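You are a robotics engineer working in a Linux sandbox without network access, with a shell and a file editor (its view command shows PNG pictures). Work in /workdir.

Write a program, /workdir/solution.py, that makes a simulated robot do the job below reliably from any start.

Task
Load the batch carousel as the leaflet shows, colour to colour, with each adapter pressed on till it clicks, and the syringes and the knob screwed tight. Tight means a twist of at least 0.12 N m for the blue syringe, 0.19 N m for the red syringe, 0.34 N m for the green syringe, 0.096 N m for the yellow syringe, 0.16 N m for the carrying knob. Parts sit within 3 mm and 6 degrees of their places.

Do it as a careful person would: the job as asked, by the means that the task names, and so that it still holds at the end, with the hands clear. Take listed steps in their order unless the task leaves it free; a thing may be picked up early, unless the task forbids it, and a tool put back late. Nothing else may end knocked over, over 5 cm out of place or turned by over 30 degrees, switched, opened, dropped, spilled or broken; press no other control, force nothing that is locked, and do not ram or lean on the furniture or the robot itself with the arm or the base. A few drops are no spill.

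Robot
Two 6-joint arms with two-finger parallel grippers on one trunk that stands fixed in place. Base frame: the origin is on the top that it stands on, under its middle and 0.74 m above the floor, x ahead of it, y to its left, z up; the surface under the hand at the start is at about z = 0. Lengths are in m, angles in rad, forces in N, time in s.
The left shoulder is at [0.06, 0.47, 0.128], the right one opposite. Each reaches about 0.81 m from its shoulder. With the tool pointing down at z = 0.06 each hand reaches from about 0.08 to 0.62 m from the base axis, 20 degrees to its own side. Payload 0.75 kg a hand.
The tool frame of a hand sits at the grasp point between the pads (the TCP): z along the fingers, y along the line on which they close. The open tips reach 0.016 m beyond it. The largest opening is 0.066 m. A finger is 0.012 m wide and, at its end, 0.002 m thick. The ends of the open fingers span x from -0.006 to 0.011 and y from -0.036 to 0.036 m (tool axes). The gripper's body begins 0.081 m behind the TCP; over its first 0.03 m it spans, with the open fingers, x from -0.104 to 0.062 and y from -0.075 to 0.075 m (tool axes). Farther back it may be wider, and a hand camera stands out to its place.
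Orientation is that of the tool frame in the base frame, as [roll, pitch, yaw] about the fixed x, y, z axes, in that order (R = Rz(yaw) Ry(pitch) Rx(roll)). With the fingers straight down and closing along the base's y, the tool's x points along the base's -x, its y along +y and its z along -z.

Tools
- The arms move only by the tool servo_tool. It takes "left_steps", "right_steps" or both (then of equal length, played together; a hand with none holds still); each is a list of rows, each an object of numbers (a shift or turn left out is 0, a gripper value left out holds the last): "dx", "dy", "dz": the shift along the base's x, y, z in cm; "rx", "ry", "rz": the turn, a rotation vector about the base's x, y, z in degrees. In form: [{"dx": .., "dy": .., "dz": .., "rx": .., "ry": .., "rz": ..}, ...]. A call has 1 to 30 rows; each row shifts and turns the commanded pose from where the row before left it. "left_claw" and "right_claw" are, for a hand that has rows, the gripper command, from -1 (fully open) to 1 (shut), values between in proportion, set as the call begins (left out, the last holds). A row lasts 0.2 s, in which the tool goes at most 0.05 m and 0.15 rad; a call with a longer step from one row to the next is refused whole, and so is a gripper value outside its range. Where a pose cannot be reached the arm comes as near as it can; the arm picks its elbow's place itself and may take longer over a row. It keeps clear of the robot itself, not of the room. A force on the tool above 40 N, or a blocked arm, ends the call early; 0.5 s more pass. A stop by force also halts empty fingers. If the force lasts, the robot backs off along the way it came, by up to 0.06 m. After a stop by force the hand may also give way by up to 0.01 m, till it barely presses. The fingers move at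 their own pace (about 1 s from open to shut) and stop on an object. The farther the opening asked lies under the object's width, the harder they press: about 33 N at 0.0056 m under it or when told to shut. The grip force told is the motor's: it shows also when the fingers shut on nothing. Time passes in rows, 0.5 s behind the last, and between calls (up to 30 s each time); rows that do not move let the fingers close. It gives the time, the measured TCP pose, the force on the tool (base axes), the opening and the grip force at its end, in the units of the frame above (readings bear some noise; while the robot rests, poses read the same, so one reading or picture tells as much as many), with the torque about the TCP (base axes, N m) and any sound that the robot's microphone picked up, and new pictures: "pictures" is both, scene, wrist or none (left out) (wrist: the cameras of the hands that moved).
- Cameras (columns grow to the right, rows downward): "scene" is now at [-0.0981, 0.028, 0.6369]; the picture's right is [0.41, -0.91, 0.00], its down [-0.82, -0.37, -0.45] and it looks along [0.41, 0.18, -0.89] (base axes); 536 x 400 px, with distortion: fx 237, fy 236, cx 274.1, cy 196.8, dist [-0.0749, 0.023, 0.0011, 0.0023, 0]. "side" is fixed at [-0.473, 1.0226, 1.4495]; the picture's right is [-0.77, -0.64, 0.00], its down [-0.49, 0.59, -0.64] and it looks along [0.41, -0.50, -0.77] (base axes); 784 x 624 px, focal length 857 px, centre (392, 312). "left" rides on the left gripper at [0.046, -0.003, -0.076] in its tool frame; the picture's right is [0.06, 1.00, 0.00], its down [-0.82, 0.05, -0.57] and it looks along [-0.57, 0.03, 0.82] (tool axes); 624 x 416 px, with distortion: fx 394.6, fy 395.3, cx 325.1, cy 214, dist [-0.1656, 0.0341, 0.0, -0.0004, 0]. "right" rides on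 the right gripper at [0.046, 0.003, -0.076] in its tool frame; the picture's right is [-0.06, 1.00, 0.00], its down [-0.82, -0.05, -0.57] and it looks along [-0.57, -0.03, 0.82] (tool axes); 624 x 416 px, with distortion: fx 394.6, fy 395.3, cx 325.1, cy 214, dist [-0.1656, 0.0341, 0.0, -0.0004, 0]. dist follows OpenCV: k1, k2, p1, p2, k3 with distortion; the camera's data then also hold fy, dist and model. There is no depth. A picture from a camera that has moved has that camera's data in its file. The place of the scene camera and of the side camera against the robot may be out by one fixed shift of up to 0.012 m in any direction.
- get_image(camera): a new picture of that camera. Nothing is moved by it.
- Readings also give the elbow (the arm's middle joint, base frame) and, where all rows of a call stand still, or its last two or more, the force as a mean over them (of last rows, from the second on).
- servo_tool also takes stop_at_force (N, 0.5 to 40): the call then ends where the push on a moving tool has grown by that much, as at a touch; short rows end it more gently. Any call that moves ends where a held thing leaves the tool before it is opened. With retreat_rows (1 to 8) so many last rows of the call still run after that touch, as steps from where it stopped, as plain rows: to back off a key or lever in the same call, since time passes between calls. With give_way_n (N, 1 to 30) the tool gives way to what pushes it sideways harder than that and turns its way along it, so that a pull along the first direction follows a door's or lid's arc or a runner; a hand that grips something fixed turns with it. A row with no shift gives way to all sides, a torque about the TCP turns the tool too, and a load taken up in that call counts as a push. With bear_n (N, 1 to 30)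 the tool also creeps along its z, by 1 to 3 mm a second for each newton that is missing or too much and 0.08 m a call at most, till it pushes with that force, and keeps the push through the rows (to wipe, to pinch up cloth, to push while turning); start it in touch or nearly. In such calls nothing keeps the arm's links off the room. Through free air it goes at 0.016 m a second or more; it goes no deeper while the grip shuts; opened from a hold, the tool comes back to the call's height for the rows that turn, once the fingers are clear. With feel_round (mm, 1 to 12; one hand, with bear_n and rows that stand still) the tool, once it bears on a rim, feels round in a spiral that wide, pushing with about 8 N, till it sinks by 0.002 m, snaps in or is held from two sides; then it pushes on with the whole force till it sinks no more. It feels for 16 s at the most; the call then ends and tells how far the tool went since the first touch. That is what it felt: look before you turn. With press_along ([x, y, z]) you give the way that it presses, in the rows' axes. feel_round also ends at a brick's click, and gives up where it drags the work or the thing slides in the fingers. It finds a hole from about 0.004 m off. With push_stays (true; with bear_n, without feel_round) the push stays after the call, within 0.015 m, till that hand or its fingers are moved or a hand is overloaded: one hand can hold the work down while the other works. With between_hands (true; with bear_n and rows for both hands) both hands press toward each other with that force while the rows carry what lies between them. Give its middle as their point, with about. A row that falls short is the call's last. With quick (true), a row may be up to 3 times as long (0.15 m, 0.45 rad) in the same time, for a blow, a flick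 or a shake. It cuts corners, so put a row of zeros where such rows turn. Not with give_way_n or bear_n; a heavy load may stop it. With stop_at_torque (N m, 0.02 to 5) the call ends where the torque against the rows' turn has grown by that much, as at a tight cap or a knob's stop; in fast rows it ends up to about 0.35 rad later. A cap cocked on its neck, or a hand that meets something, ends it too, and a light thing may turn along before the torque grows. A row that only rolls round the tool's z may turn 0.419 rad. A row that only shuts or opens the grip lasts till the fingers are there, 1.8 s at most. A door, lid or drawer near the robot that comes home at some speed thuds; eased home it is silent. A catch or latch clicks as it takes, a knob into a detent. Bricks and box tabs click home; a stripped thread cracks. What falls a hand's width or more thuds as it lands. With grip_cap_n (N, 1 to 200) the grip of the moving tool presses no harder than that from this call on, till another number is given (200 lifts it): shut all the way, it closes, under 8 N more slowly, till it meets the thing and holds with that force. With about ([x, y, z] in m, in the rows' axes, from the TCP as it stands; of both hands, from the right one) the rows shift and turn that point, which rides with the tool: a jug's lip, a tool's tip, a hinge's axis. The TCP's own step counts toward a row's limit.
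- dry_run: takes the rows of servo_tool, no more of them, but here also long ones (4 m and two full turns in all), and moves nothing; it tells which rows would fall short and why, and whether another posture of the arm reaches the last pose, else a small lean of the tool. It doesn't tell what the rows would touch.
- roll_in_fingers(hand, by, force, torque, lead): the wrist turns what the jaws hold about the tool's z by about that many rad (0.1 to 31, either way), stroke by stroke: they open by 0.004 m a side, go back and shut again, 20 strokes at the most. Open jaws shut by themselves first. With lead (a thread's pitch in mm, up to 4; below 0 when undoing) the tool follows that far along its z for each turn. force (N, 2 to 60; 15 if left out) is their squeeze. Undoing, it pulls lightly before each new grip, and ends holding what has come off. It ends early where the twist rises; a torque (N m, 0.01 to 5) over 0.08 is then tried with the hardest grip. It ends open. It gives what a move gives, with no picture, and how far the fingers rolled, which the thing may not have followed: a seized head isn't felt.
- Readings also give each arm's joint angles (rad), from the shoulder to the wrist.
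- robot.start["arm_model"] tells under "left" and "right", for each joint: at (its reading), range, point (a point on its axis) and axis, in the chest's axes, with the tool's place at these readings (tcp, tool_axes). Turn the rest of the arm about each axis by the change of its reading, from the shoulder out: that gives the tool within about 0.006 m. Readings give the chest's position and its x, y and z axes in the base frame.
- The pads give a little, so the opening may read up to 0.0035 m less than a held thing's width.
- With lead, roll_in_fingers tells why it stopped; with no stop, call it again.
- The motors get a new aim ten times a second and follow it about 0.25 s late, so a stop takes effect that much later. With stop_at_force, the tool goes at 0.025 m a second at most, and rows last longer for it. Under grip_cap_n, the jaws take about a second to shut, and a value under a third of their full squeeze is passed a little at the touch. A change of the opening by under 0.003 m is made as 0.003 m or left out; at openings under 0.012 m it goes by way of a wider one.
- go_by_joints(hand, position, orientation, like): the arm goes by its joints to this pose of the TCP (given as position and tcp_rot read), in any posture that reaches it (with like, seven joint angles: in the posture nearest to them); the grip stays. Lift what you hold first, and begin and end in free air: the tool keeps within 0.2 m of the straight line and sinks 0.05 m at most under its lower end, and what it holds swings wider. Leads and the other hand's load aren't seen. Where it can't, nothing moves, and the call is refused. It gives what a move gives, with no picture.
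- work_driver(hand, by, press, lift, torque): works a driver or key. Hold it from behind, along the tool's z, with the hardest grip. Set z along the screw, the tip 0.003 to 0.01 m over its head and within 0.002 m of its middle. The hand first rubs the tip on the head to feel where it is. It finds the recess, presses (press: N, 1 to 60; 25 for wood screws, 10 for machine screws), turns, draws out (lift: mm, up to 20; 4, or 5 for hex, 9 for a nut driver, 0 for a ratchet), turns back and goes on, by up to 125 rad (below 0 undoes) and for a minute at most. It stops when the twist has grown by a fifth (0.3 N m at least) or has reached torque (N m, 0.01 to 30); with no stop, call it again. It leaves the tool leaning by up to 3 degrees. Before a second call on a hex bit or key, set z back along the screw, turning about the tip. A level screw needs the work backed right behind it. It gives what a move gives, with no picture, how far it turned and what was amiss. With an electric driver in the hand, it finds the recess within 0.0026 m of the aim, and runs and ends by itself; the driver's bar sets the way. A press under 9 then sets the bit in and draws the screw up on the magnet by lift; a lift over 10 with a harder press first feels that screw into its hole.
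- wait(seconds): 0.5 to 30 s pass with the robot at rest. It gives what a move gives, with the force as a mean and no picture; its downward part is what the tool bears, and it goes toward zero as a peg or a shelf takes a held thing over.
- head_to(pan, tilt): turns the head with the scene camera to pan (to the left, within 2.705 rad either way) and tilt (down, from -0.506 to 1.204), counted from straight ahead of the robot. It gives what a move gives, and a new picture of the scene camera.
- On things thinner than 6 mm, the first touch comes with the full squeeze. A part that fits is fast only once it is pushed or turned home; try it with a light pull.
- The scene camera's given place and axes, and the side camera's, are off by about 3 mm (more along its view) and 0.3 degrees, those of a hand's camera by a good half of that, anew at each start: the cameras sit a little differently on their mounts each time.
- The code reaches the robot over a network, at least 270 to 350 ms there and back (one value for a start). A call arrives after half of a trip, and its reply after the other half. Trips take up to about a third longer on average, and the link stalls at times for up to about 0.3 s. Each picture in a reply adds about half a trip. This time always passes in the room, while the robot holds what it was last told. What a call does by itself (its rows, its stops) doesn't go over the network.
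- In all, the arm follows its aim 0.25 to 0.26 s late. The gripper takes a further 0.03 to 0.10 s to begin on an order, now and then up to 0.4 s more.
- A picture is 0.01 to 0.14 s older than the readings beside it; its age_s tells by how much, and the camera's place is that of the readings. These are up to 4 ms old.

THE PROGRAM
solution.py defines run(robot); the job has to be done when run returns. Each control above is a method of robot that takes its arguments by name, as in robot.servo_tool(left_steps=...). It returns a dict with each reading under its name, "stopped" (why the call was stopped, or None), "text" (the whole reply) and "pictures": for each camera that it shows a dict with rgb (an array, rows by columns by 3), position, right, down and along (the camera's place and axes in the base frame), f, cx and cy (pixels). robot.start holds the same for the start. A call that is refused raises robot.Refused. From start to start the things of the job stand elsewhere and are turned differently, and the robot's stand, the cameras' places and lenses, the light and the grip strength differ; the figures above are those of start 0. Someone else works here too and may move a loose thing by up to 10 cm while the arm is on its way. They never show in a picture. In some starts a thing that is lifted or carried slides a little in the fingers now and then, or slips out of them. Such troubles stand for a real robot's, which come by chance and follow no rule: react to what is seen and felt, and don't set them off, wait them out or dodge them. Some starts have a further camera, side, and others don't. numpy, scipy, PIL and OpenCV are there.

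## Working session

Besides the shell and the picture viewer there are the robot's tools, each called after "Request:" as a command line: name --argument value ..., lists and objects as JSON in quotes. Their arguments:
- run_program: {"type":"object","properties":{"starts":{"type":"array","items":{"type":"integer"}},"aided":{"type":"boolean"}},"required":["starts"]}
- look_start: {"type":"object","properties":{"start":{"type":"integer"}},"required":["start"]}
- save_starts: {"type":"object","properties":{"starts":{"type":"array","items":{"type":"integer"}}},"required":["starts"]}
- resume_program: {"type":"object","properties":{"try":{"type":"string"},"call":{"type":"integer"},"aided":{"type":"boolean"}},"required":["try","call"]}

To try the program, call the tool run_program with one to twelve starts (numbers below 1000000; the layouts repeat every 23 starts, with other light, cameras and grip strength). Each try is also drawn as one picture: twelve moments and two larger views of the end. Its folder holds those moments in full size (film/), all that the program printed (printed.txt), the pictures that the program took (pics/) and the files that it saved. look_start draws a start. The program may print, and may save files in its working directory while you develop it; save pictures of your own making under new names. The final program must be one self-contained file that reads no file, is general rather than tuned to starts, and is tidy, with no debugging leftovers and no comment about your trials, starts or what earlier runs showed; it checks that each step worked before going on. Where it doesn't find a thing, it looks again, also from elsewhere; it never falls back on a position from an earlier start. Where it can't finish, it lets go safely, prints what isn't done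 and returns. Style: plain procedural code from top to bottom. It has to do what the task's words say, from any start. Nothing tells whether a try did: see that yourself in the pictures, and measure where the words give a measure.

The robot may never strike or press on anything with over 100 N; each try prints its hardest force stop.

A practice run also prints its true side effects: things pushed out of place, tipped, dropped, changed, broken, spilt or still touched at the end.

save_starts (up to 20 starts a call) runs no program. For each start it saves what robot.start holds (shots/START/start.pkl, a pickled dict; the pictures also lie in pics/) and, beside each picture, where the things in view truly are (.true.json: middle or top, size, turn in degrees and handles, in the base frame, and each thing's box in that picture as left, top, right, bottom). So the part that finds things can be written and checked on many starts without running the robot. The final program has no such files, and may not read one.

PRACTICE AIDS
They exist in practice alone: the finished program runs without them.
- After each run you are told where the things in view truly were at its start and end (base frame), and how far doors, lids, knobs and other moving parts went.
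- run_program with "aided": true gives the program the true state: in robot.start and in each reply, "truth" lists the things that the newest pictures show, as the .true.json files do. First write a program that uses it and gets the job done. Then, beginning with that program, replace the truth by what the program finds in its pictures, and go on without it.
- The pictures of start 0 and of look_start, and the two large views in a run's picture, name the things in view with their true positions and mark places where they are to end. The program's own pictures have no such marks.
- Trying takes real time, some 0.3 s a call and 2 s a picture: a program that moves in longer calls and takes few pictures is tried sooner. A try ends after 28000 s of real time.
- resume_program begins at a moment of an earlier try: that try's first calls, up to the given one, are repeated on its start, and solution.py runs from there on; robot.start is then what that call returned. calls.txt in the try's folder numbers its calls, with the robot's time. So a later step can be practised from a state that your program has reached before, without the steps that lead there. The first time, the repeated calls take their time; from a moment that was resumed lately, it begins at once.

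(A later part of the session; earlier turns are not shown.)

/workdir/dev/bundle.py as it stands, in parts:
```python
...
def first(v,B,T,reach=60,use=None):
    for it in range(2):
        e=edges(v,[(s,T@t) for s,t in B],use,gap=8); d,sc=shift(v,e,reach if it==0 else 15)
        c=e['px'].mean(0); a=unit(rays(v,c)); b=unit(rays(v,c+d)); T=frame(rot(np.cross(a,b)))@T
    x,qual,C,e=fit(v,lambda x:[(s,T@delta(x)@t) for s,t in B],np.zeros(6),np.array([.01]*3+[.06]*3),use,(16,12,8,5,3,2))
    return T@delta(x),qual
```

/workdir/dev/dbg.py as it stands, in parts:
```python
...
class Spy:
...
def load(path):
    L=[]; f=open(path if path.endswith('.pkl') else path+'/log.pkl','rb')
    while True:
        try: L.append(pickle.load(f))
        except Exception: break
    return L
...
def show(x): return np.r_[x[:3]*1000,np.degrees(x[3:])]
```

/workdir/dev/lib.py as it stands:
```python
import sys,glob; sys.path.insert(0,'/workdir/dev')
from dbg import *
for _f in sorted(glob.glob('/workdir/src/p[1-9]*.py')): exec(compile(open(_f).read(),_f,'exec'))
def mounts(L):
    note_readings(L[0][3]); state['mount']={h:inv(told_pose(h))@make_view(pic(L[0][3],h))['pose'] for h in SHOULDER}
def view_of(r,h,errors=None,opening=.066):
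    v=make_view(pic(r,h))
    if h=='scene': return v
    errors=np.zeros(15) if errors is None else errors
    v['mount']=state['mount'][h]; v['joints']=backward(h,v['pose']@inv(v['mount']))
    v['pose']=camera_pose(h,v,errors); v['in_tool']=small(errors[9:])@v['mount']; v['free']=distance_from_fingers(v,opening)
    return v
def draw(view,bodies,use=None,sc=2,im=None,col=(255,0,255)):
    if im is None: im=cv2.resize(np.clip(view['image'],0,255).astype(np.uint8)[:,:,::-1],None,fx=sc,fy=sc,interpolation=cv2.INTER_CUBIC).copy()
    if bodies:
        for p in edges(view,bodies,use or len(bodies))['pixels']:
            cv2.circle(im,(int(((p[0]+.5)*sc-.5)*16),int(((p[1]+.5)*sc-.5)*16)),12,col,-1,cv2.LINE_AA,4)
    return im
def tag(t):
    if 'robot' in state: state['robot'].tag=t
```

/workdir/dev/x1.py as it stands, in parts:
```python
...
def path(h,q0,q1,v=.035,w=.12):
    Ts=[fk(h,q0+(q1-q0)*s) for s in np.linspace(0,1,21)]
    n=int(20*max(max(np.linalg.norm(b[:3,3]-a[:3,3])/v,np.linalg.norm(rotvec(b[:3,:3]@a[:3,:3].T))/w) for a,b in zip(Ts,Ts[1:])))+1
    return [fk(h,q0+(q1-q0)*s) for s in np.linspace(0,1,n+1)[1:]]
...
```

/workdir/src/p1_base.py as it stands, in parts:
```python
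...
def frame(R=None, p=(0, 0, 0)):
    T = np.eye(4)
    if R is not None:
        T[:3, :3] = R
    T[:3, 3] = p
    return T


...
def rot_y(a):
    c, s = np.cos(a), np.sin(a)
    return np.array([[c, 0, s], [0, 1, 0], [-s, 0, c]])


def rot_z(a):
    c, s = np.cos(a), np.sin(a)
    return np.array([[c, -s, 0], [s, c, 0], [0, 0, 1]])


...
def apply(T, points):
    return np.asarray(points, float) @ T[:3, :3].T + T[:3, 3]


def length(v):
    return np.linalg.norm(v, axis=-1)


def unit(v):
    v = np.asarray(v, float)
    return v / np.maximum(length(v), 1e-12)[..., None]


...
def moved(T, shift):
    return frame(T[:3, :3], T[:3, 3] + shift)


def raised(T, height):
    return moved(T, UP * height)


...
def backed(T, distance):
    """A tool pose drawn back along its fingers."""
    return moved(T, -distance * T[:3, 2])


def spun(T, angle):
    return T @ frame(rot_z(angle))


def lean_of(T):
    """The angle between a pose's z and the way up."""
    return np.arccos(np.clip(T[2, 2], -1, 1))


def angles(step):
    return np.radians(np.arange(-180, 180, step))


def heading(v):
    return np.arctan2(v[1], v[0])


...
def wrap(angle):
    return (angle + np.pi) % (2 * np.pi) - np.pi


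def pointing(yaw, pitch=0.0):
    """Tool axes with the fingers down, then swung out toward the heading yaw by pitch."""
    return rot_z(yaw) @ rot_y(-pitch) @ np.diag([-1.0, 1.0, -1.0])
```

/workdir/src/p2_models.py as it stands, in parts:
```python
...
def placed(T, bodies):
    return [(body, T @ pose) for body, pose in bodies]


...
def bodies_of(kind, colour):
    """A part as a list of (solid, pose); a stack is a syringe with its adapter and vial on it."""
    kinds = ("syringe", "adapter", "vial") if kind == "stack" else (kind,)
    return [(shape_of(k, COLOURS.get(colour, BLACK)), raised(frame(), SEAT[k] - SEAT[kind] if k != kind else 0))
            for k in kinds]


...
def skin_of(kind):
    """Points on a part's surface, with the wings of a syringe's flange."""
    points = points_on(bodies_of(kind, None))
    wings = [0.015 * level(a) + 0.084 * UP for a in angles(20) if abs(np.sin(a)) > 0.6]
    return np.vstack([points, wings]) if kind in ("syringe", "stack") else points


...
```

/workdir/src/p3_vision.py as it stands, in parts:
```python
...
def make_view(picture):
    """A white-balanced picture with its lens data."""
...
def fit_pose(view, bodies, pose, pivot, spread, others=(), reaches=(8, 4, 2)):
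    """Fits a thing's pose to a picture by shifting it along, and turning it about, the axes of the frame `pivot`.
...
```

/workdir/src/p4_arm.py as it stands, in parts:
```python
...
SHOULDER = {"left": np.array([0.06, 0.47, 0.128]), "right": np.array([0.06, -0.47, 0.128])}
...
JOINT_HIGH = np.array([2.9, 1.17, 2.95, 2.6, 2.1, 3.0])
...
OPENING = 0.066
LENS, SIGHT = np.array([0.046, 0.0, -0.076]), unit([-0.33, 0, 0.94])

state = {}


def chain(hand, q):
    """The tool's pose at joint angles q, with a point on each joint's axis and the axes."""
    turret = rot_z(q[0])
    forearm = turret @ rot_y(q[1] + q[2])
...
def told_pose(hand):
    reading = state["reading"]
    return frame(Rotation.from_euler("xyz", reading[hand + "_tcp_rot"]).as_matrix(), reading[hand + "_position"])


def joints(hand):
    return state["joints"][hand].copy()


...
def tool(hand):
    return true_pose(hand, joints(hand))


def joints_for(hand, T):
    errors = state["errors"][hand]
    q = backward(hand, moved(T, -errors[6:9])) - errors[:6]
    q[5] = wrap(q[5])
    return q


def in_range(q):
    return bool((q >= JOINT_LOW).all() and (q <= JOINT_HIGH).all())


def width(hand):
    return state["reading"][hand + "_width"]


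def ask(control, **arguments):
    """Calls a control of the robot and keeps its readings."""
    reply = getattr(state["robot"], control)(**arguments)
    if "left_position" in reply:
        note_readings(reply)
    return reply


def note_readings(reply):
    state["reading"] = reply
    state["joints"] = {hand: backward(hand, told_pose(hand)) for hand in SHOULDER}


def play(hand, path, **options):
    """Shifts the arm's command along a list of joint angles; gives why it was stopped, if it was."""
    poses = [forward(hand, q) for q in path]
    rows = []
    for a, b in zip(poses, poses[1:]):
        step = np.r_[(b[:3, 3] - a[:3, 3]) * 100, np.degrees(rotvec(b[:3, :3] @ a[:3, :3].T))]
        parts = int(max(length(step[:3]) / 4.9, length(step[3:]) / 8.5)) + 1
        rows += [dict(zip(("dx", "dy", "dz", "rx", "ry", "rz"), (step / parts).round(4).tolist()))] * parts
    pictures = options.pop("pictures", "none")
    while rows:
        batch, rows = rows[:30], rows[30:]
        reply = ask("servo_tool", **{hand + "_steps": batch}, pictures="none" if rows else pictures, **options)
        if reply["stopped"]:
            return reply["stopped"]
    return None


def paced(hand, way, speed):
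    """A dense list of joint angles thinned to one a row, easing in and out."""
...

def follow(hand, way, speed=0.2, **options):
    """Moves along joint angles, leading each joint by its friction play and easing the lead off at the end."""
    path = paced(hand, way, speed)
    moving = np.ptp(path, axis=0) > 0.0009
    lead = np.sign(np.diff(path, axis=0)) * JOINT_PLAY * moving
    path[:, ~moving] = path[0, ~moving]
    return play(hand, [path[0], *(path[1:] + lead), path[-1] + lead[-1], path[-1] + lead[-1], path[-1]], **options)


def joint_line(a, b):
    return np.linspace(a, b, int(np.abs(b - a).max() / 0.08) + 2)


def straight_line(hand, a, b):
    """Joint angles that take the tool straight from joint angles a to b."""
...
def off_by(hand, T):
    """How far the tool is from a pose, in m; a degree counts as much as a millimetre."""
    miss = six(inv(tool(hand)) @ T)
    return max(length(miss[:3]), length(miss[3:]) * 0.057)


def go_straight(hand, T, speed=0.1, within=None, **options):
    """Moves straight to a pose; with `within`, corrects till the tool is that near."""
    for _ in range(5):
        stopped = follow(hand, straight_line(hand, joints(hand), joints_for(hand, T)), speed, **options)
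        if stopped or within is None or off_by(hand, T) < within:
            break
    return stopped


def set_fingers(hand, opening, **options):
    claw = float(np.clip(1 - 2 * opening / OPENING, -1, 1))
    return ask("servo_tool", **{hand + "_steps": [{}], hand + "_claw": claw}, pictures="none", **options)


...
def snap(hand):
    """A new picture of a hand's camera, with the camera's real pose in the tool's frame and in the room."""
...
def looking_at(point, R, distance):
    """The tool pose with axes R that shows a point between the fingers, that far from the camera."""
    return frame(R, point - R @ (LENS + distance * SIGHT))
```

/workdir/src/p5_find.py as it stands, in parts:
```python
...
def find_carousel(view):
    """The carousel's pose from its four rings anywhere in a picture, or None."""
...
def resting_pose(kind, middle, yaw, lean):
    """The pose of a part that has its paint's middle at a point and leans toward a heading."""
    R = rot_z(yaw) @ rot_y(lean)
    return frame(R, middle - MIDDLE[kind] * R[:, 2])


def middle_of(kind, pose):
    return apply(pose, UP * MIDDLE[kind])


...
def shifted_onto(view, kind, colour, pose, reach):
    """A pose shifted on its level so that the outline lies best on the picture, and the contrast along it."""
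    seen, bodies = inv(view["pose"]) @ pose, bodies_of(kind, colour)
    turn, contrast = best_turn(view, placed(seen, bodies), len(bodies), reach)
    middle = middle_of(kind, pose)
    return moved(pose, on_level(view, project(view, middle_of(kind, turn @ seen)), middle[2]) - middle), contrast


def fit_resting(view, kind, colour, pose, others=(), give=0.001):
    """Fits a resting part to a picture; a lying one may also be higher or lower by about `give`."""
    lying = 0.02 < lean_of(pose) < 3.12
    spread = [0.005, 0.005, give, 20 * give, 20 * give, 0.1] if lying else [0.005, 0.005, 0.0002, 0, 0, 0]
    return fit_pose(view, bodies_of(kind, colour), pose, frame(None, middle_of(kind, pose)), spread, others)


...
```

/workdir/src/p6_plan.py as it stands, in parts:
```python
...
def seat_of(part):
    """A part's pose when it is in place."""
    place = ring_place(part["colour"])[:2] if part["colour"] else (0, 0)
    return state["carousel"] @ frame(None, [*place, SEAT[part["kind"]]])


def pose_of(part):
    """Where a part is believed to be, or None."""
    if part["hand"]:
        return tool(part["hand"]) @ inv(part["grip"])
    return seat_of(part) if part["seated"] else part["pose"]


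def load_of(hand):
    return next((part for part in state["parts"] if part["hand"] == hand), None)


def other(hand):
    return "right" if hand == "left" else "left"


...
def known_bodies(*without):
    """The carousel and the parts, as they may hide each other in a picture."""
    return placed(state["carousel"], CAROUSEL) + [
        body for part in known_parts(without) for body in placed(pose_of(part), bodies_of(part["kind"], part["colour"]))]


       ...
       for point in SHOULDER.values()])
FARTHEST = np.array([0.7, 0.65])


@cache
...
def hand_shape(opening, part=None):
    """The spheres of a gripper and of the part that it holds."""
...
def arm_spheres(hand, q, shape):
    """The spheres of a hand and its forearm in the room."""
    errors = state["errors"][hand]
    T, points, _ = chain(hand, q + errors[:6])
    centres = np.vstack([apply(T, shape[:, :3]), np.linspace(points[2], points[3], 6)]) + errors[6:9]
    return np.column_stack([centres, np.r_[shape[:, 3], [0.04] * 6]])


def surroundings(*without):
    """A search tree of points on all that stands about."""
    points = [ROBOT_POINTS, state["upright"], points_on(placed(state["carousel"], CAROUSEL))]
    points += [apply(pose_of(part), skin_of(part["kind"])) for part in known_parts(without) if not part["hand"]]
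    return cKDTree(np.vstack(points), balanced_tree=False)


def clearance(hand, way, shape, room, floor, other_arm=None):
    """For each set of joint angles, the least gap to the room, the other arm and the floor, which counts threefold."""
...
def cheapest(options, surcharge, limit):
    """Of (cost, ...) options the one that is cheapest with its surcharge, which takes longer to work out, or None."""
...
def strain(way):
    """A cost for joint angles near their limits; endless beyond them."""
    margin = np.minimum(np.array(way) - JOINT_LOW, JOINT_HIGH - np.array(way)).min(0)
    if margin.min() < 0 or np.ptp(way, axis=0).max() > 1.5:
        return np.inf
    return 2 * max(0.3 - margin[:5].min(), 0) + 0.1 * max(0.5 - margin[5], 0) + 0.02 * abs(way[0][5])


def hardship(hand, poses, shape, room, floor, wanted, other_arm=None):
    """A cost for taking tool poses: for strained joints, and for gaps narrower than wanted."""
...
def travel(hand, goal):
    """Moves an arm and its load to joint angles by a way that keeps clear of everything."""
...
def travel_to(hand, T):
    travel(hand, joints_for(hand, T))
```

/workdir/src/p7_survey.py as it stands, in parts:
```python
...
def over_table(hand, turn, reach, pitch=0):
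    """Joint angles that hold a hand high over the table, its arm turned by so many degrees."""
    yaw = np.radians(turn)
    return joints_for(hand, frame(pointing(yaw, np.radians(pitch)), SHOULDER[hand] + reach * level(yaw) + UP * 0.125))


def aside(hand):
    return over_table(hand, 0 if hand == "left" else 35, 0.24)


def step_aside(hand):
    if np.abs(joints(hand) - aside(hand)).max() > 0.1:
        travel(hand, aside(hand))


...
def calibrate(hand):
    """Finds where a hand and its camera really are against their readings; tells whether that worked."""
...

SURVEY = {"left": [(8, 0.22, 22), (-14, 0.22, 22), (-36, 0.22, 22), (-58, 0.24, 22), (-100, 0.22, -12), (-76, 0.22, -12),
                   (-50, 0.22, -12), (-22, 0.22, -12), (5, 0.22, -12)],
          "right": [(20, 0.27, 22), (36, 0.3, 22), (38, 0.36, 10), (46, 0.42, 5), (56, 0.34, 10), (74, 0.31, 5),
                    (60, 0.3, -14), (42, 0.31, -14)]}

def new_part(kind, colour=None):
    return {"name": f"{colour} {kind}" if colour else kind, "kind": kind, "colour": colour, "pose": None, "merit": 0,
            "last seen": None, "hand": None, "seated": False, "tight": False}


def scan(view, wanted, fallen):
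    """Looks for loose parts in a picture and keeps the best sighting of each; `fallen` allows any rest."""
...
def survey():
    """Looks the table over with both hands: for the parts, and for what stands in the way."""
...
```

View /workdir/v/m.png

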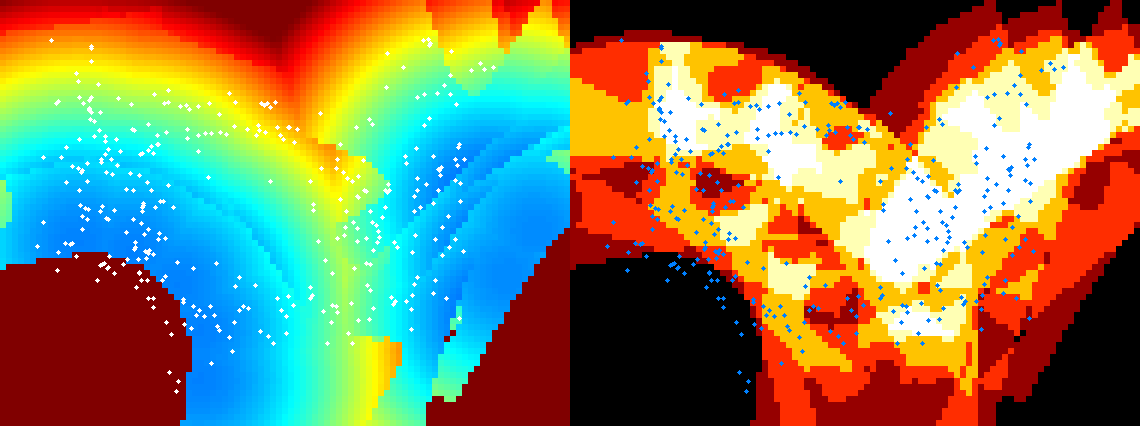

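```bash
cd /workdir; python3 - <<'E'
p='src/p7_survey.py'; s=open(p).read()
a=s.index("SURVEY = {"); b=s.index("def new_part")
s=s[:a]+'''SURVEY = {"left": [(8, 0.24, 18), (-14, 0.24, 18), (-32, 0.3, 10), (-48, 0.34, 10), (-66, 0.3, 10), (-104, 0.19, -22),
                   (-76, 0.19, -22), (-48, 0.19, -22), (-22, 0.19, -22), (4, 0.19, -22)],
          "right": [(24, 0.28, 20), (38, 0.36, 10), (46, 0.42, 5), (56, 0.34, 10), (76, 0.31, 0), (62, 0.3, -14),
                    (42, 0.31, -14)]}


'''+s[b:]
open(p,'w').write(s)
E
python3 dev/b1.py && echo ok; grep -n "Trouble" src/*.py | head -3
```

```text
ok
src/p6_plan.py:155:        raise Trouble(f"no clear way for the {hand} arm")
```

View /workdir/v/m.png

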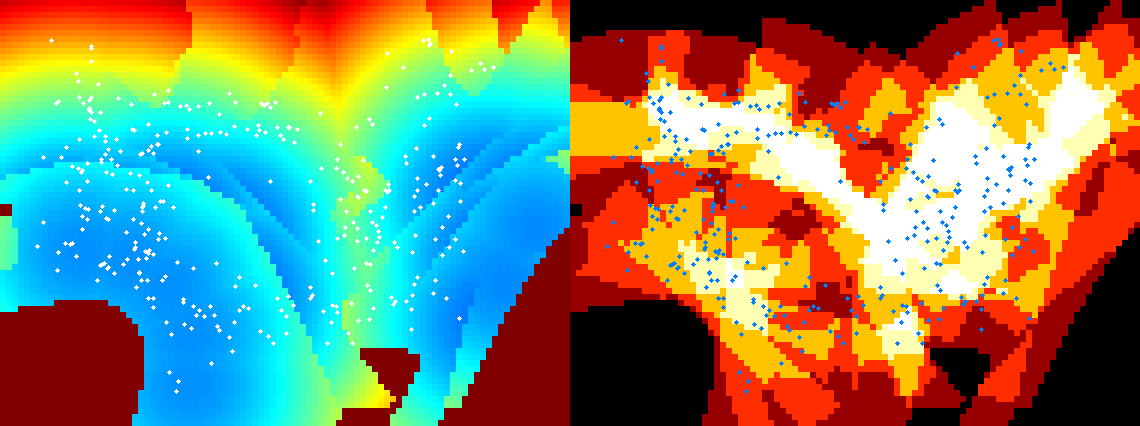

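```bash
cd /workdir; python3 - <<'E'
p='src/p4_arm.py'; s=open(p).read()
s=s.replace('''state = {}
''','''state = {}


class Trouble(Exception):
    """A step did not work out."""
''')
s=s.replace('''    """Shifts the arm's command along a list of joint angles; gives why it was stopped, if it was."""''','''    """Shifts the arm's command along a list of joint angles; tells whether the asked stop on torque ended it."""''')
s=s.replace('''    pictures = options.pop("pictures", "none")
    while rows:
        batch, rows = rows[:30], rows[30:]
        reply = ask("servo_tool", **{hand + "_steps": batch}, pictures="none" if rows else pictures, **options)
        if reply["stopped"]:
            return reply["stopped"]
    return None
''','''    while rows:
        batch, rows = rows[:30], rows[30:]
        stopped = ask("servo_tool", **{hand + "_steps": batch}, pictures="none", **options)["stopped"]
        if stopped and "stop_at_torque" in options and "torque" in stopped:
            return True
        if stopped:
            raise Trouble(f"the {hand} arm was stopped: {stopped}")
    return False
''')
s=s.replace('''def go_straight(hand, T, speed=0.1, within=None, **options):
    """Moves straight to a pose; with `within`, corrects till the tool is that near."""
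    for _ in range(5):
        stopped = follow(hand, straight_line(hand, joints(hand), joints_for(hand, T)), speed, **options)
        if stopped or within is None or off_by(hand, T) < within:
            break
    return stopped
''','''def go_straight(hand, T, speed=0.1, within=np.inf):
    """Moves straight to a pose; with `within`, corrects till the tool is that near."""
    for _ in range(5):
        follow(hand, straight_line(hand, joints(hand), joints_for(hand, T)), speed)
        if off_by(hand, T) < within:
            break
''')
s=s.replace('''def set_fingers(hand, opening, **options):
    claw = float(np.clip(1 - 2 * opening / OPENING, -1, 1))
    return ask("servo_tool", **{hand + "_steps": [{}], hand + "_claw": claw}, pictures="none", **options)
''','''def set_fingers(hand, opening):
    if opening == 0 or abs(width(hand) - opening) > 0.002:
        claw = float(np.clip(1 - 2 * opening / OPENING, -1, 1))
        ask("servo_tool", **{hand + "_steps": [{}], hand + "_claw": claw}, pictures="none")
''')
s=s.replace('''    state["reading"] = reply
''','''    state["reading"] = reply
    state["heard"] += str(reply.get("heard") or "")
''')
s=s.replace('''def follow(hand, way, speed=0.2, **options):''','''def follow(hand, way, speed=0.2):''')
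s=s.replace('''    return play(hand, [path[0], *(path[1:] + lead), path[-1] + lead[-1], path[-1] + lead[-1], path[-1]], **options)''','''    play(hand, [path[0], *(path[1:] + lead), path[-1] + lead[-1], path[-1] + lead[-1], path[-1]])''')
open(p,'w').write(s)

p='src/p6_plan.py'; s=open(p).read()
s=s.replace('''    return 2 * max(0.3 - margin[:5].min(), 0) + 0.1 * max(0.5 - margin[5], 0) + 0.02 * abs(way[0][5])''','''    return np.exp(-margin / 0.2) @ [0.5, 0.5, 0.8, 0.5, 0.3, 0.2] + 0.02 * abs(way[0][5])''')
open(p,'w').write(s)

p='src/p7_survey.py'; s=open(p).read()
s+='''def look_at(point, count):
    """Pictures of a place from up to so many sides, one after the other, each by the hand that suits."""
    room, shape, used = surroundings(), hand_shape(OPENING), []
    for _ in range(count):
        options = []
        for hand, turn, pitch, distance in product(SHOULDER, angles(45), np.radians([-20, 0, 20, 35]), (0.24, 0.3, 0.38)):
            T = looking_at(point, pointing(heading(point - SHOULDER[hand]) + turn, pitch), distance)
            sight = T[:3, :3] @ SIGHT
            if not load_of(hand) and all(length(sight - before) > 0.3 for before in used):
                options.append((3 * (distance - 0.24) + 1 + sight[2], hand, T))
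        choice = cheapest(options, lambda hand, T: hardship(hand, [T], shape, room, 0.02, 0.03, NOWHERE), 1.6)
        if choice is None:
            return
        hand, T = choice
        used.append(T[:3, :3] @ SIGHT)
        step_aside(other(hand))
        travel_to(hand, T)
        set_fingers(hand, OPENING)
        tag("look")  #DBG
        yield snap(hand)


def look_everywhere():
    for hand, stops in SURVEY.items():
        step_aside(other(hand))
        for stop in stops:
            travel(hand, over_table(hand, *stop))
            tag("everywhere")  #DBG
            yield snap(hand)


def lose(part):
    """Forgets where a part is, but for the place where it was last seen."""
    part.update({"last seen": middle_of(part["kind"], pose_of(part)) * [1, 1, 0], "pose": None, "merit": 0,
                 "hand": None, "seated": False})


def search(part):
    """Looks for a part around where it was last seen, then all over the table."""
    near = look_at(part["last seen"], 4) if part["last seen"] is not None else []
    for views in (near, look_everywhere()):
        for view in views:
            scan(view, [part], True)
            if part["merit"] > 0.6:
                break
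        if part["pose"] is not None:
            print("   found", part["name"], (middle_of(part["kind"], part["pose"]) * 1000).round(), np.degrees(lean_of(part["pose"])).round(), round(part["merit"], 2))  #DBG
            return
    raise Trouble(f"the {part['name']} is nowhere to be seen")


def still_there(view, part, reach=18):
    """Fits a loose part anew to a near picture; tells whether it was found about where it was believed to be."""
    kind, colour, others = part["kind"], part["colour"], known_bodies(part)
    pose = shifted_onto(view, kind, colour, part["pose"], reach)[0]
    for give in (0.003, 0.001):
        pose, quality, count = fit_resting(view, kind, colour, pose, others, give)
    print("   see", part["name"], ((middle_of(kind, pose) - middle_of(kind, part["pose"])) * 1000).round(1), round(middle_of(kind, pose)[2] * 1000, 1), np.degrees(lean_of(pose)).round(), round(quality, 2), count)  #DBG
    if quality > 0.55 and count > 30:
        part["pose"] = pose
    return quality > 0.55 and count > 30


'''
open(p,'w').write(s)
p='src/p6_plan.py'; s=open(p).read()
s=s.replace("FARTHEST = np.array([0.7, 0.65])\n","FARTHEST = np.array([0.7, 0.65])\nNOWHERE = np.array([[0, 0, 9.0, 0]])\n")
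open(p,'w').write(s)
E
cat > src/p8_moves.py <<'E'
# ---------------------------------------------------------------- picking up and setting down

# Where parts are gripped: the place along the axis and the thickness there. The best side grip comes first.
TOP_GRIP = {"knob": (0.057, 0.029), "cup": (0.016, 0.042), "vial": (0.03, 0.03), "adapter": (0.008, 0.0285),
            "syringe": (0.076, 0.019), "stack": (0.076, 0.019)}
BARREL_GRIPS = [(along, 0.017) for along in (0.028, 0.04, 0.02, 0.058)]
SIDE_GRIPS = {"knob": [(0.033, 0.014), (0.059, 0.029)], "syringe": BARREL_GRIPS, "stack": BARREL_GRIPS}
STAND_OFF = 0.065
STEEPEST = np.radians(52)


def grip_at(along, tilt, spin, depth=0.01):
    """A tool pose in a part's frame that closes across the axis, `depth` beyond the TCP; tilt 0 is from the top."""
    R = pointing(spin, tilt)
    return frame(R, UP * along - depth * R[:, 2])


def slant(T):
    """The angle between a tool's fingers and the way down."""
    return np.pi - lean_of(T)


def closes_on(hand, thickness):
    """Shuts the fingers; tells whether they hold something of that thickness."""
    set_fingers(hand, 0)
    return -0.005 < width(hand) - thickness < 0.002


def take(hand, part, pose):
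    part.update(hand=hand, grip=inv(pose) @ tool(hand), width=width(hand), seated=False)


def let_go(hand, back=STAND_OFF):
    """Opens the fingers a little and draws them back."""
    set_fingers(hand, min(width(hand) + 0.014, OPENING))
    go_straight(hand, backed(tool(hand), back))


def plan_pick(part):
    """The hand, the grip, the part's thickness there and the opening with which a loose part is best taken."""
    kind, pose, room = part["kind"], part["pose"], surroundings(part)
    slender = kind in SIDE_GRIPS
    floor = max(apply(pose, skin_of(kind))[:, 2].min(), 0) if abs(pose[2, 2]) < 0.9 else 0
    options = []
    for tilt, spin in product(angles(15), angles(15)):
        lean = slant(pose @ frame(pointing(spin, tilt)))
        if lean > STEEPEST or (slender and abs(np.sin(tilt)) < 0.7):
            continue
        cost = 0.6 * lean + (abs(abs(tilt) - np.pi / 2) if slender else abs(tilt))
        for (rank, (along, thickness)), depth, spare, hand in product(
                enumerate(SIDE_GRIPS.get(kind, [TOP_GRIP[kind]])), (0.01, 0.013), (0.014, 0.007), SHOULDER):
            extra = 0.15 * rank + 80 * (depth - 0.01) + 30 * (0.014 - spare) + 1.0 * ((hand == "left") == slender)
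            extra += 1.0 * (slender and along > 0.05)
            options.append((cost + extra, hand, grip_at(along, tilt, spin, depth), thickness, thickness + spare))

    def surcharge(hand, grip, _, opening):
        T = pose @ grip
        poses = [T, backed(T, 0.012), backed(T, 0.03), backed(T, STAND_OFF), raised(T, 0.025), raised(T, 0.05)]
        return hardship(hand, poses, hand_shape(opening), room, floor, 0.008, NOWHERE)

    plan = cheapest(options, surcharge, 6)
    if plan is None:
        raise Trouble(f"no way to grip the {part['name']}")
    return plan


def pick_up(part):
    """Finds a loose part, looks at it from near, takes it and lifts it."""
    for _ in range(5):
        if part["pose"] is None:
            search(part)
        hand, grip, thickness, opening = plan_pick(part)
        step_aside(other(hand))
        travel_to(hand, backed(part["pose"] @ grip, STAND_OFF))
        set_fingers(hand, OPENING)
        tag("over " + part["name"])  #DBG
        view = snap(hand)
        if not still_there(view, part):
            lose(part)
            scan(view, [part], True)
            continue
        chosen, grip, thickness, opening = plan_pick(part)
        T = part["pose"] @ grip
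        if chosen == hand and off_by(hand, backed(T, STAND_OFF)) < 0.035:
            break
    else:
        raise Trouble(f"the {part['name']} could not be approached")
    print("   pick", hand, "cost", round(state["dbg"], 2), "slant", np.degrees(slant(T)).round(), "open", round(opening * 1000), state["robot"].n)  #DBG
    set_fingers(hand, opening)
    go_straight(hand, backed(T, 0.05))
    go_straight(hand, backed(T, 0.022), within=0.0015)
    tag("near " + part["name"])  #DBG
    if not still_there(snap(hand), part, 9):
        lose(part)
        raise Trouble(f"the {part['name']} has moved")
    go_straight(hand, part["pose"] @ grip, speed=0.05, within=0.0015)
    if not closes_on(hand, thickness):
        print("   width", width(hand))  #DBG
        lose(part)
        raise Trouble(f"the {part['name']} was not gripped")
    take(hand, part, part["pose"])
    go_straight(hand, raised(tool(hand), 0.05))


def look_at_load(part):
    """Measures how a part really sits in the fingers; gives the picture."""
    hand, bodies = part["hand"], bodies_of(part["kind"], part["colour"])
    tag("held " + part["name"])  #DBG
    view = snap(hand)
    pivot = tool(hand) @ frame(None, UP * 0.008)
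    pose, quality, count = fit_pose(view, bodies, pose_of(part), pivot, [0.003, 0.002, 0.003, 0.02, 0.06, 0.02],
                                    reaches=(20, 12, 8, 5, 3, 2))
    print("   held", show(six(inv(pivot) @ pose @ inv(pose_of(part)) @ pivot)).round(1), round(quality, 2), count, "width", width(hand), state["reading"][hand + "_grasp_force"])  #DBG
    if quality > 0.45 and count > 30:
        take(hand, part, pose)
    return view


def plan_set_down(part):
    """The pose in which a held part is best put on the table, where the hand that takes it next reaches it well."""
    hand, kind, room = part["hand"], part["kind"], surroundings()
    for lean, height in RESTS[kind]:
        rest = resting_pose(kind, UP * height, 0, np.radians(lean))
        rest = min((spun(rest, spin) for spin in angles(5)), key=lambda pose: slant(pose @ part["grip"]))
        if slant(rest @ part["grip"]) < STEEPEST + 0.1:
            break
    taker = "right" if kind in SIDE_GRIPS else "left"
    rest = moved(rest, -(rest @ part["grip"])[:3, 3] * [1, 1, 0])
    options = []
    for spot in np.mgrid[0.1:0.37:0.03, -0.1:0.4:0.03, 0:1].reshape(3, -1).T:
        cost = 12 * max(length((spot - SHOULDER[taker])[:2]) - 0.48, 0) + length(spot - tool(hand)[:3, 3])
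        if room.query(spot + UP * 0.015)[0] > 0.035:
            options += [(cost, frame(rot_z(yaw), spot) @ rest) for yaw in angles(30)]
    shape = hand_shape(width(hand) + 0.014, part)

    def surcharge(pose):
        T = pose @ part["grip"]
        return hardship(hand, [T, raised(T, 0.04), backed(T, STAND_OFF)], shape, room, -0.02, 0.03, NOWHERE)

    plan = cheapest(options, surcharge, 5)
    if plan is None:
        raise Trouble(f"no room to put the {part['name']} down")
    return plan[0]


def set_down(part):
    hand, pose = part["hand"], plan_set_down(part)
    print("   set down", (pose[:3, 3] * 1000).round(), np.degrees(lean_of(pose)).round(), round(state["dbg"], 2))  #DBG
    step_aside(other(hand))
    travel_to(hand, raised(pose @ part["grip"], 0.04))
    go_straight(hand, raised(pose @ part["grip"], 0.008), within=0.0015)
    go_straight(hand, raised(pose @ part["grip"], -0.001), speed=0.03)
    part.update(hand=None, pose=pose)
    let_go(hand)


# ---------------------------------------------------------------- both hands on one part

def plan_meeting(part, grips, opening):
    """A pose in the air for a held part, and one of the grips, with which the other hand reaches it well; or None."""
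    holder, taker, room = part["hand"], other(part["hand"]), surroundings()
    random, options = np.random.default_rng(2), []
    for _ in range(4000):
        yaw, lean, spin = random.uniform([0.6, 0.2, -np.pi], [2.6, 1.2, np.pi])
        pose = frame(rot_z(yaw) @ rot_y(lean) @ rot_z(spin), random.uniform([0.2, -0.12, 0.13], [0.36, 0.08, 0.24]))
        grip = grips[random.integers(len(grips))]
        q = {holder: joints_for(holder, pose @ part["grip"]), taker: joints_for(taker, pose @ grip)}
        if in_range(q["left"]) and in_range(q["right"]):
            options.append((strain([q["left"]]) + strain([q["right"]]) + 0.08 * (q["left"][5] + np.pi), pose, grip))

    def surcharge(pose, grip):
        held, T = pose @ part["grip"], pose @ grip
        holding = arm_spheres(holder, joints_for(holder, held), hand_shape(width(holder) + 0.014))
        poses = [T, backed(T, 0.03), backed(T, STAND_OFF)]
        return (hardship(holder, [held, backed(held, STAND_OFF)], hand_shape(width(holder), part), room, 0.03, 0.035, NOWHERE)
                + hardship(taker, poses, hand_shape(opening), room, 0.03, 0.035, NOWHERE)
                + 3 * max(1 - clearance(taker, [joints_for(taker, T)], hand_shape(opening), room, 0, holding)[0] / 0.006, 0))

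    return cheapest(options, surcharge, 3.5)


def meet(part, grips, opening):
    """Brings the other hand's open fingers around a held part; gives the part's pose as that hand sees it, or None."""
    holder, taker, plan = part["hand"], other(part["hand"]), plan_meeting(part, grips, opening)
    if plan is None:
        return None
    pose, grip = plan
    print("   meet", (pose[:3, 3] * 1000).round(), np.degrees([heading(pose[:3, 2]), lean_of(pose)]).round(), round(state["dbg"], 2), state["robot"].n)  #DBG
    step_aside(taker)
    set_fingers(taker, OPENING)
    travel_to(holder, pose @ part["grip"])
    go_straight(holder, pose @ part["grip"])
    look_at_load(part)
    pose = pose_of(part)
    travel_to(taker, backed(pose @ grip, STAND_OFF))
    for back in (0.03, 0):
        tag("meet " + part["name"])  #DBG
        before = pose  #DBG
        pose, quality, count = fit_pose(snap(taker), bodies_of(part["kind"], part["colour"]), pose, pose @ grip,
                                        [0.005] * 3 + [0.02] * 3, reaches=(20, 12, 8, 5, 3, 2))
        print("   air", show(six(inv(before @ grip) @ pose @ grip)).round(1), round(quality, 2), count)  #DBG
        if quality < 0.35 or count < 30:
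            raise Trouble(f"the {taker} hand does not see the {part['name']} in the {holder} hand")
        if not back:
            set_fingers(taker, opening)
        go_straight(taker, backed(pose @ grip, back), speed=0.06, within=0.001)
    return pose


def flange_width(turn):
    """The opening that is read on a syringe's flange, turned so far from its flats."""
    across, along = np.abs(np.cos(turn)), np.abs(np.sin(turn))
    return np.maximum(0.019 * across + 0.012 * along, 0.008 * across + 0.03 * along) - 0.003


def closes_on_flats():
    """Shuts the left fingers on a syringe's flange, turning by feel till they lie on its flats."""
    start, felt, turn = joints("left")[5], [], 0.0
    for _ in range(5):
        if closes_on("left", TOP_GRIP["syringe"][1] - 0.002) or width("left") < 0.01:
            break
        print("   flange", np.degrees(turn).round(), width("left"))  #DBG
        felt.append((turn, width("left")))
        turn = min((a for a in angles(4) / 2 if abs(start + a) < JOINT_HIGH[5]),
                   key=lambda a: sum((flange_width(tried - a) - read) ** 2 for tried, read in felt))
        set_fingers("left", 0.042)
        turn_wrist(start + turn)
    return 0.012 < width("left") < 0.019


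def turn_wrist(angle, pace=0.3, **options):
    """Rolls the left hand to an angle of its last joint, so many rad a row; tells whether a stop on torque ended it."""
    start = joints("left")
    goal = np.r_[start[:5], angle]
    return play("left", np.linspace(start, goal, int(abs(angle - start[5]) / pace) + 2), **options)


def hand_over(part):
    """Passes a slender part to the other hand: the left takes it from the top, the right from the side."""
    giver, taker, kind = part["hand"], other(part["hand"]), part["kind"]
    along, thickness = TOP_GRIP[kind] if taker == "left" else SIDE_GRIPS[kind][0]
    tilts = [0] if taker == "left" else [-np.pi / 2, np.pi / 2]
    on_flange = taker == "left" and kind != "knob"
    spins = [-np.pi / 2, np.pi / 2] if on_flange else angles(15)
    pose = meet(part, [grip_at(along, tilt, spin) for tilt in tilts for spin in spins], 0.042)
    if pose is None:
        return False
    if not (closes_on_flats() if on_flange else closes_on(taker, thickness)):
        raise Trouble(f"the {taker} hand did not get hold of the {part['name']}")
    if on_flange:
        pose = spun(pose, heading(pose[:3, :3].T @ tool("left")[:3, 1]))
    take(taker, part, pose)
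    let_go(giver)
    step_aside(giver)
    return True


E
cat > src/p9_job.py <<'E'
# ---------------------------------------------------------------- the job

TIGHT = {"blue": 0.12, "red": 0.19, "green": 0.34, "yellow": 0.096, None: 0.16}
WRIST_END = 2.9


def seating_pose(part, wrist):
    """The tool pose that has a held part in place, with the last joint at about that angle."""
    T = seat_of(part) @ part["grip"]
    for _ in range(3):
        turn = rot_z(wrap(joints_for("left", T)[5] - wrist))
        T = seat_of(part) @ frame(turn) @ inv(seat_of(part)) @ T
    return T


def sits_straight(part):
    """Whether a part lies along the tool's z, so that rolling the wrist turns it on the spot."""
    pose = inv(part["grip"])
    return slant(pose) < 0.07 and length(apply(pose, [[0, 0, 0], UP * TOP_GRIP[part["kind"]][0]])[:, :2]).max() < 0.004


def plan_seat(part):
    """The angle of the last joint with which the left hand best puts its load in place, or None."""
    kind, room = part["kind"], surroundings()
    if kind in SIDE_GRIPS and not sits_straight(part):
        return None
    if kind in ("knob", "syringe"):
        return -WRIST_END
    if slant(inv(part["grip"])) > np.radians(35):
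        return None
    shape = hand_shape(width("left") + 0.014)

    def surcharge(wrist):
        T = seating_pose(part, wrist)
        poses = [T, raised(T, ENTRY[kind] + 0.03), backed(T, STAND_OFF)]
        outward = unit(seat_of(part)[:2, 3] - state["carousel"][:2, 3])
        return hardship("left", poses, shape, room, 0, 0.012, NOWHERE) + 0.1 * (1 - T[:2, 0] @ outward)

    plan = cheapest([(0, wrist) for wrist in np.arange(-2.6, 2.7, 0.2)], surcharge, 1.5)
    return plan and plan[0]


def fetch(part):
    """Gets a part into the left hand so that it can be put in place."""
    for _ in range(7):
        if not part["hand"]:
            pick_up(part)
        look_at_load(part)
        if part["hand"] == "left" and plan_seat(part) is not None:
            return
        from_top = slant(inv(part["grip"])) < 0.6
        if not (part["kind"] in SIDE_GRIPS and from_top == (part["hand"] == "left") and hand_over(part)):
            set_down(part)
    raise Trouble(f"the {part['name']} could not be gripped as needed")


def check_carousel(view):
    """Makes sure that the carousel still stands where it was."""
    carousel = state["carousel"]
    seated = [body for part in state["parts"] if part["seated"]
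              for body in placed(inv(carousel) @ seat_of(part), bodies_of(part["kind"], part["colour"]))]
    held = [body for part in state["parts"] if part["hand"]
            for body in placed(pose_of(part), bodies_of(part["kind"], part["colour"]))]
    pose, quality, count = fit_pose(view, CAROUSEL + seated, carousel, carousel, [0.003, 0.003, 0, 0, 0, 0.05], held,
                                    (16, 10, 6, 3, 2))
    print("   carousel", show(six(inv(carousel) @ pose))[[0, 1, 5]].round(1), round(quality, 2), count)  #DBG


def height_over_seat(part):
    return (inv(seat_of(part)) @ pose_of(part))[2, 3]


def lower_into_place(part, height):
    """Carries a part over its place and lowers it till its foot is asked to be at that height over its seat."""
    wrist, entry = plan_seat(part), ENTRY[part["kind"]]
    step_aside("right")
    travel_to("left", raised(seating_pose(part, wrist), entry + 0.03))
    check_carousel(look_at_load(part))
    if plan_seat(part) is None:
        raise Trouble(f"the {part['name']} has slid in the fingers")
    T = seating_pose(part, wrist)
    go_straight("left", raised(T, entry + 0.008), within=0.0008)
    go_straight("left", raised(T, height), speed=0.03)
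    print("   lowered", (inv(seat_of(part)) @ pose_of(part))[:3, 3].round(4) * 1000, state["reading"]["left_contact_force"], state["heard"], state["robot"].n)  #DBG


def leave_in_place(part):
    """Lets go of a part on the carousel and looks whether it sits right."""
    part.update(hand=None, seated=True)
    let_go("left")
    set_fingers("left", OPENING)
    tag("seated " + part["name"])  #DBG
    seat = seat_of(part)
    pose, quality, count = fit_pose(snap("left"), bodies_of(part["kind"], part["colour"]), seat, seat,
                                    [0.002, 0.002, 0.002, 0.03, 0.03, 0], known_bodies(part), (12, 8, 4, 2))
    print("   seated", show(six(inv(seat) @ pose)).round(1), round(quality, 2), count)  #DBG


def load_cup_or_vial(part):
    fetch(part)
    lower_into_place(part, -0.002)
    if height_over_seat(part) > 0.003:
        raise Trouble(f"the {part['name']} did not go in")
    leave_in_place(part)


def load_adapter(part):
    fetch(part)
    state["heard"] = ""
    lower_into_place(part, -0.002)
    for _ in range(4):
        if state["heard"]:
            break
        go_straight("left", raised(tool("left"), -0.003), speed=0.03)
        print("   press", round(height_over_seat(part) * 1000, 1), state["reading"]["left_contact_force"], state["heard"])  #DBG
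    if not state["heard"]:
        raise Trouble(f"the {part['name']} did not click")
    leave_in_place(part)
E
cat > dev/drv.py <<'E'
from lib import *
import traceback
def begin(robot):
    state.update(robot=Spy(robot),errors={h:np.zeros(15) for h in SHOULDER},sockets=[],upright=np.zeros((0,3)),log=[],heard='')
    note_readings(robot.start)
    state['mount']={h:inv(told_pose(h))@make_view(robot.start['pictures'][h])['pose'] for h in SHOULDER}
    state['parts']=[new_part('knob')]+[new_part(k,c) for k in('cup','vial','adapter','syringe') for c in COLOURS]
    for h in ('right','left'): follow(h,joint_line(joints(h),aside(h)))
    tag('scene'); state['carousel']=find_carousel(make_view(ask('get_image',camera='scene')['pictures']['scene']))
    for h in ('left','right'): calibrate(h)
    survey()
    print('missing',[p['name'] for p in state['parts'] if p['pose'] is None],'sockets',len(state['sockets']),'cpu',round(time.process_time()))
    keep()
def keep(): pickle.dump({k:v for k,v in state.items() if k not in('robot',)},open(f'state_{state["robot"].n}.pkl','wb')); print('STATE',state['robot'].n)
def resume(robot,p):
    state.update(pickle.load(open('/workdir/runs/'+p+'.pkl','rb'))); state['robot']=Spy(robot); state['robot'].n=int(p.split('_')[-1])
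def named(n): return next(p for p in state['parts'] if p['name']==n)
def tz(h='left'): return round(-np.array(state['reading'][h+'_ft_torque'])@told_pose(h)[:3,2],3)
def truth(*names):
    r=ask('get_image',camera='scene')
    for t in r['truth']:
        if any(n in t['name'] for n in names): print('   truth',t['name'],t['centre'],t['yaw'],t['tilt'])
E
cat > solution.py <<'E'
import sys; sys.path.insert(0,'/workdir/dev')
from drv import *
def run(robot):
    begin(robot)
    k=named('knob'); fetch(k); keep(); lower_into_place(k,0.007); keep(); truth('carousel')
E
python3 -c "import solution"
```

```text
(no output)
```

Request:
run_program --starts '[12,14]' --aided true

```text
start 12: the program ran to its end; ended at 252 s after 110 calls; force stops 0; side effects: tc knob is still touched; picture: runs/018_start12/film.png
truly, at the start (base frame, m): batch carousel middle [0.274, 0.194, 0.024], turned 86.0 degrees; blue vial cup middle [0.434, 0.247, 0.012], turned -87.0 degrees; blue vial middle [0.419, 0.44, 0.029], turned -79.0 degrees; red vial cup middle [0.32, 0.348, 0.012], turned 36.0 degrees; red vial middle [0.492, 0.463, 0.029], turned 150.0 degrees; green vial cup middle [0.291, 0.438, 0.012], turned 57.0 degrees; green vial middle [0.225, 0.371, 0.029], turned 46.0 degrees; yellow vial cup middle [0.098, 0.329, 0.012], turned 172.0 degrees; yellow vial middle [0.414, 0.351, 0.029], turned -174.0 degrees; blue vial adapter middle [0.187, -0.111, 0.015], turned 46.0 degrees; blue syringe middle [0.389, -0.159, 0.009], turned 54.0 degrees; red vial adapter middle [0.309, -0.027, 0.015], turned 179.0 degrees; red syringe middle [0.319, -0.152, 0.012], turned 26.0 degrees; green vial adapter middle [0.481, -0.146, 0.015], turned 23.0 degrees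; green syringe middle [0.429, 0.148, 0.009], turned 71.0 degrees; yellow vial adapter middle [0.082, 0.159, 0.015], turned -96.0 degrees
truly, at the end (base frame, m): batch carousel middle [0.274, 0.194, 0.024], turned 86.0 degrees; blue vial cup middle [0.434, 0.247, 0.012], turned -87.0 degrees; blue vial middle [0.419, 0.44, 0.029], turned -79.0 degrees; red vial cup middle [0.32, 0.348, 0.012], turned 36.0 degrees; red vial middle [0.492, 0.463, 0.029], turned 150.0 degrees; green vial cup middle [0.291, 0.438, 0.012], turned 57.0 degrees; green vial middle [0.225, 0.371, 0.029], turned 46.0 degrees; yellow vial cup middle [0.098, 0.329, 0.012], turned 172.0 degrees; yellow vial middle [0.414, 0.351, 0.029], turned -174.0 degrees; blue vial adapter middle [0.187, -0.111, 0.015], turned 46.0 degrees; blue syringe middle [0.389, -0.159, 0.009], turned 54.0 degrees; red vial adapter middle [0.309, -0.027, 0.015], turned 179.0 degrees; red syringe middle [0.319, -0.152, 0.012], turned 26.0 degrees; green vial adapter middle [0.481, -0.146, 0.015], turned 23.0 degrees; green syringe middle [0.429, 0.148, 0.009], turned 71.0 degrees; yellow vial adapter middle [0.082, 0.159, 0.015], turned -96.0 degrees
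calibrated left 7 0.35
calibrated right 4 0.12
missing ['green vial'] sockets 4 cpu 68
STATE 63
   see knob [-1.8 -3.5  3.4] 17.8 79.0 0.94 162
   pick right cost 0.22 slant 11.0 open 28 65
   see knob [-0.2 -0.1  0.9] 18.7 78.0 0.78 228
   held [ 0.4 -0.2 -0.6  0.  -0.6  0.4] 0.61 214 width 0.0156 33.4
   meet [288. -53. 146.] [141.  38.] 0.29 79
   held [-1.7  0.   1.3  0.  -5.9 -0.7] 0.63 275 width 0.0156 33.2
   air [ 0.9 -0.6 -2.1  0.9 -0.4  0. ] 0.66 127
   air [ 0.   0.  -0.4  0.3 -0.3  0. ] 0.6 161
   held [-0.1  0.   0.6 -0.7  0.  -0. ] 0.7 151 width 0.0285 32.8
STATE 101
   held [ 0.1 -0.  -0.2 -0.2  0.1 -0. ] 0.87 151 width 0.0285 33.0
   carousel [-0.3 -0.4 -0. ] 0.9 412
   lowered [0.5 1.1 7.2] [-0.7, 1.6, -0.6]  109
STATE 109
   truth batch carousel [0.274, 0.194, 0.024] 86.0 0

start 14: the program crashed; ended at 186 s after 72 calls; force stops 0; side effects: tc knob is still touched; picture: runs/018_start14/film.png
truly, at the start (base frame, m): batch carousel middle [0.29, 0.19, 0.024], turned -90.0 degrees; blue vial cup middle [0.236, 0.372, 0.012], turned -4.0 degrees; blue vial middle [0.371, 0.478, 0.029], turned -131.0 degrees; red vial cup middle [0.151, 0.309, 0.012], turned -94.0 degrees; red vial middle [0.44, 0.395, 0.029], turned -117.0 degrees; green vial cup middle [0.338, 0.392, 0.012], turned -98.0 degrees; green vial middle [0.002, 0.321, 0.029], turned 17.0 degrees; yellow vial cup middle [0.227, 0.488, 0.012], turned -116.0 degrees; yellow vial middle [0.472, 0.466, 0.029], turned 80.0 degrees; blue vial adapter middle [0.429, 0.284, 0.015], turned 125.0 degrees; blue syringe middle [0.372, -0.115, 0.016], turned -102.0 degrees; red vial adapter middle [0.538, -0.171, 0.015], turned 70.0 degrees; red syringe middle [0.124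, -0.151, 0.009], turned 171.0 degrees; green vial adapter middle [0.094, 0.167, 0.015], turned 84.0 degrees; green syringe middle [0.118, 0.062, 0.009], turned -116.0 degrees; yellow vial adapter middle [0.284, -0.005, 0.015], turned 50.0 degrees
truly, at the end (base frame, m): batch carousel middle [0.29, 0.19, 0.024], turned -90.0 degrees; blue vial cup middle [0.236, 0.372, 0.012], turned -4.0 degrees; blue vial middle [0.371, 0.478, 0.029], turned -131.0 degrees; red vial cup middle [0.151, 0.309, 0.012], turned -94.0 degrees; red vial middle [0.44, 0.395, 0.029], turned -117.0 degrees; green vial cup middle [0.338, 0.392, 0.012], turned -98.0 degrees; green vial middle [0.002, 0.321, 0.029], turned 17.0 degrees; yellow vial cup middle [0.227, 0.488, 0.012], turned -116.0 degrees; yellow vial middle [0.472, 0.466, 0.029], turned 80.0 degrees; blue vial adapter middle [0.429, 0.284, 0.015], turned 125.0 degrees; blue syringe middle [0.372, -0.115, 0.016], turned -102.0 degrees; red vial adapter middle [0.538, -0.171, 0.015], turned 70.0 degrees; red syringe middle [0.124, -0.151, 0.009], turned 171.0 degrees; green vial adapter middle [0.094, 0.167, 0.015], turned 84.0 degrees; green syringe middle [0.118, 0.062, 0.009], turned -116.0 degrees; yellow vial adapter middle [0.284, -0.005, 0.015], turned 50.0 degrees
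calibrated left 7 0.85
calibrated right 4 0.22
missing ['green vial', 'blue vial'] sockets 4 cpu 90
STATE 63
   see knob [-1.4  4.1  1.4] 15.8 85.0 0.8 188
   pick right cost 1.25 slant 36.0 open 21 65
   see knob [-2.5 -1.3  1.9] 17.7 86.0 0.75 209
   width 0.0174
Traceback (most recent call last):
  File "solution.py", line 5, in run
    k=named('knob'); fetch(k); keep(); lower_into_place(k,0.007); keep(); truth('carousel')
                     ~~~~~^^^
  File "/workdir/src/p9_job.py", line 47, in fetch
    pick_up(part)
    ~~~~~~~^^^^^^
  File "/workdir/src/p8_moves.py", line 100, in pick_up
    raise Trouble(f"the {part['name']} was not gripped")
lib.Trouble: the knob was not gripped
```

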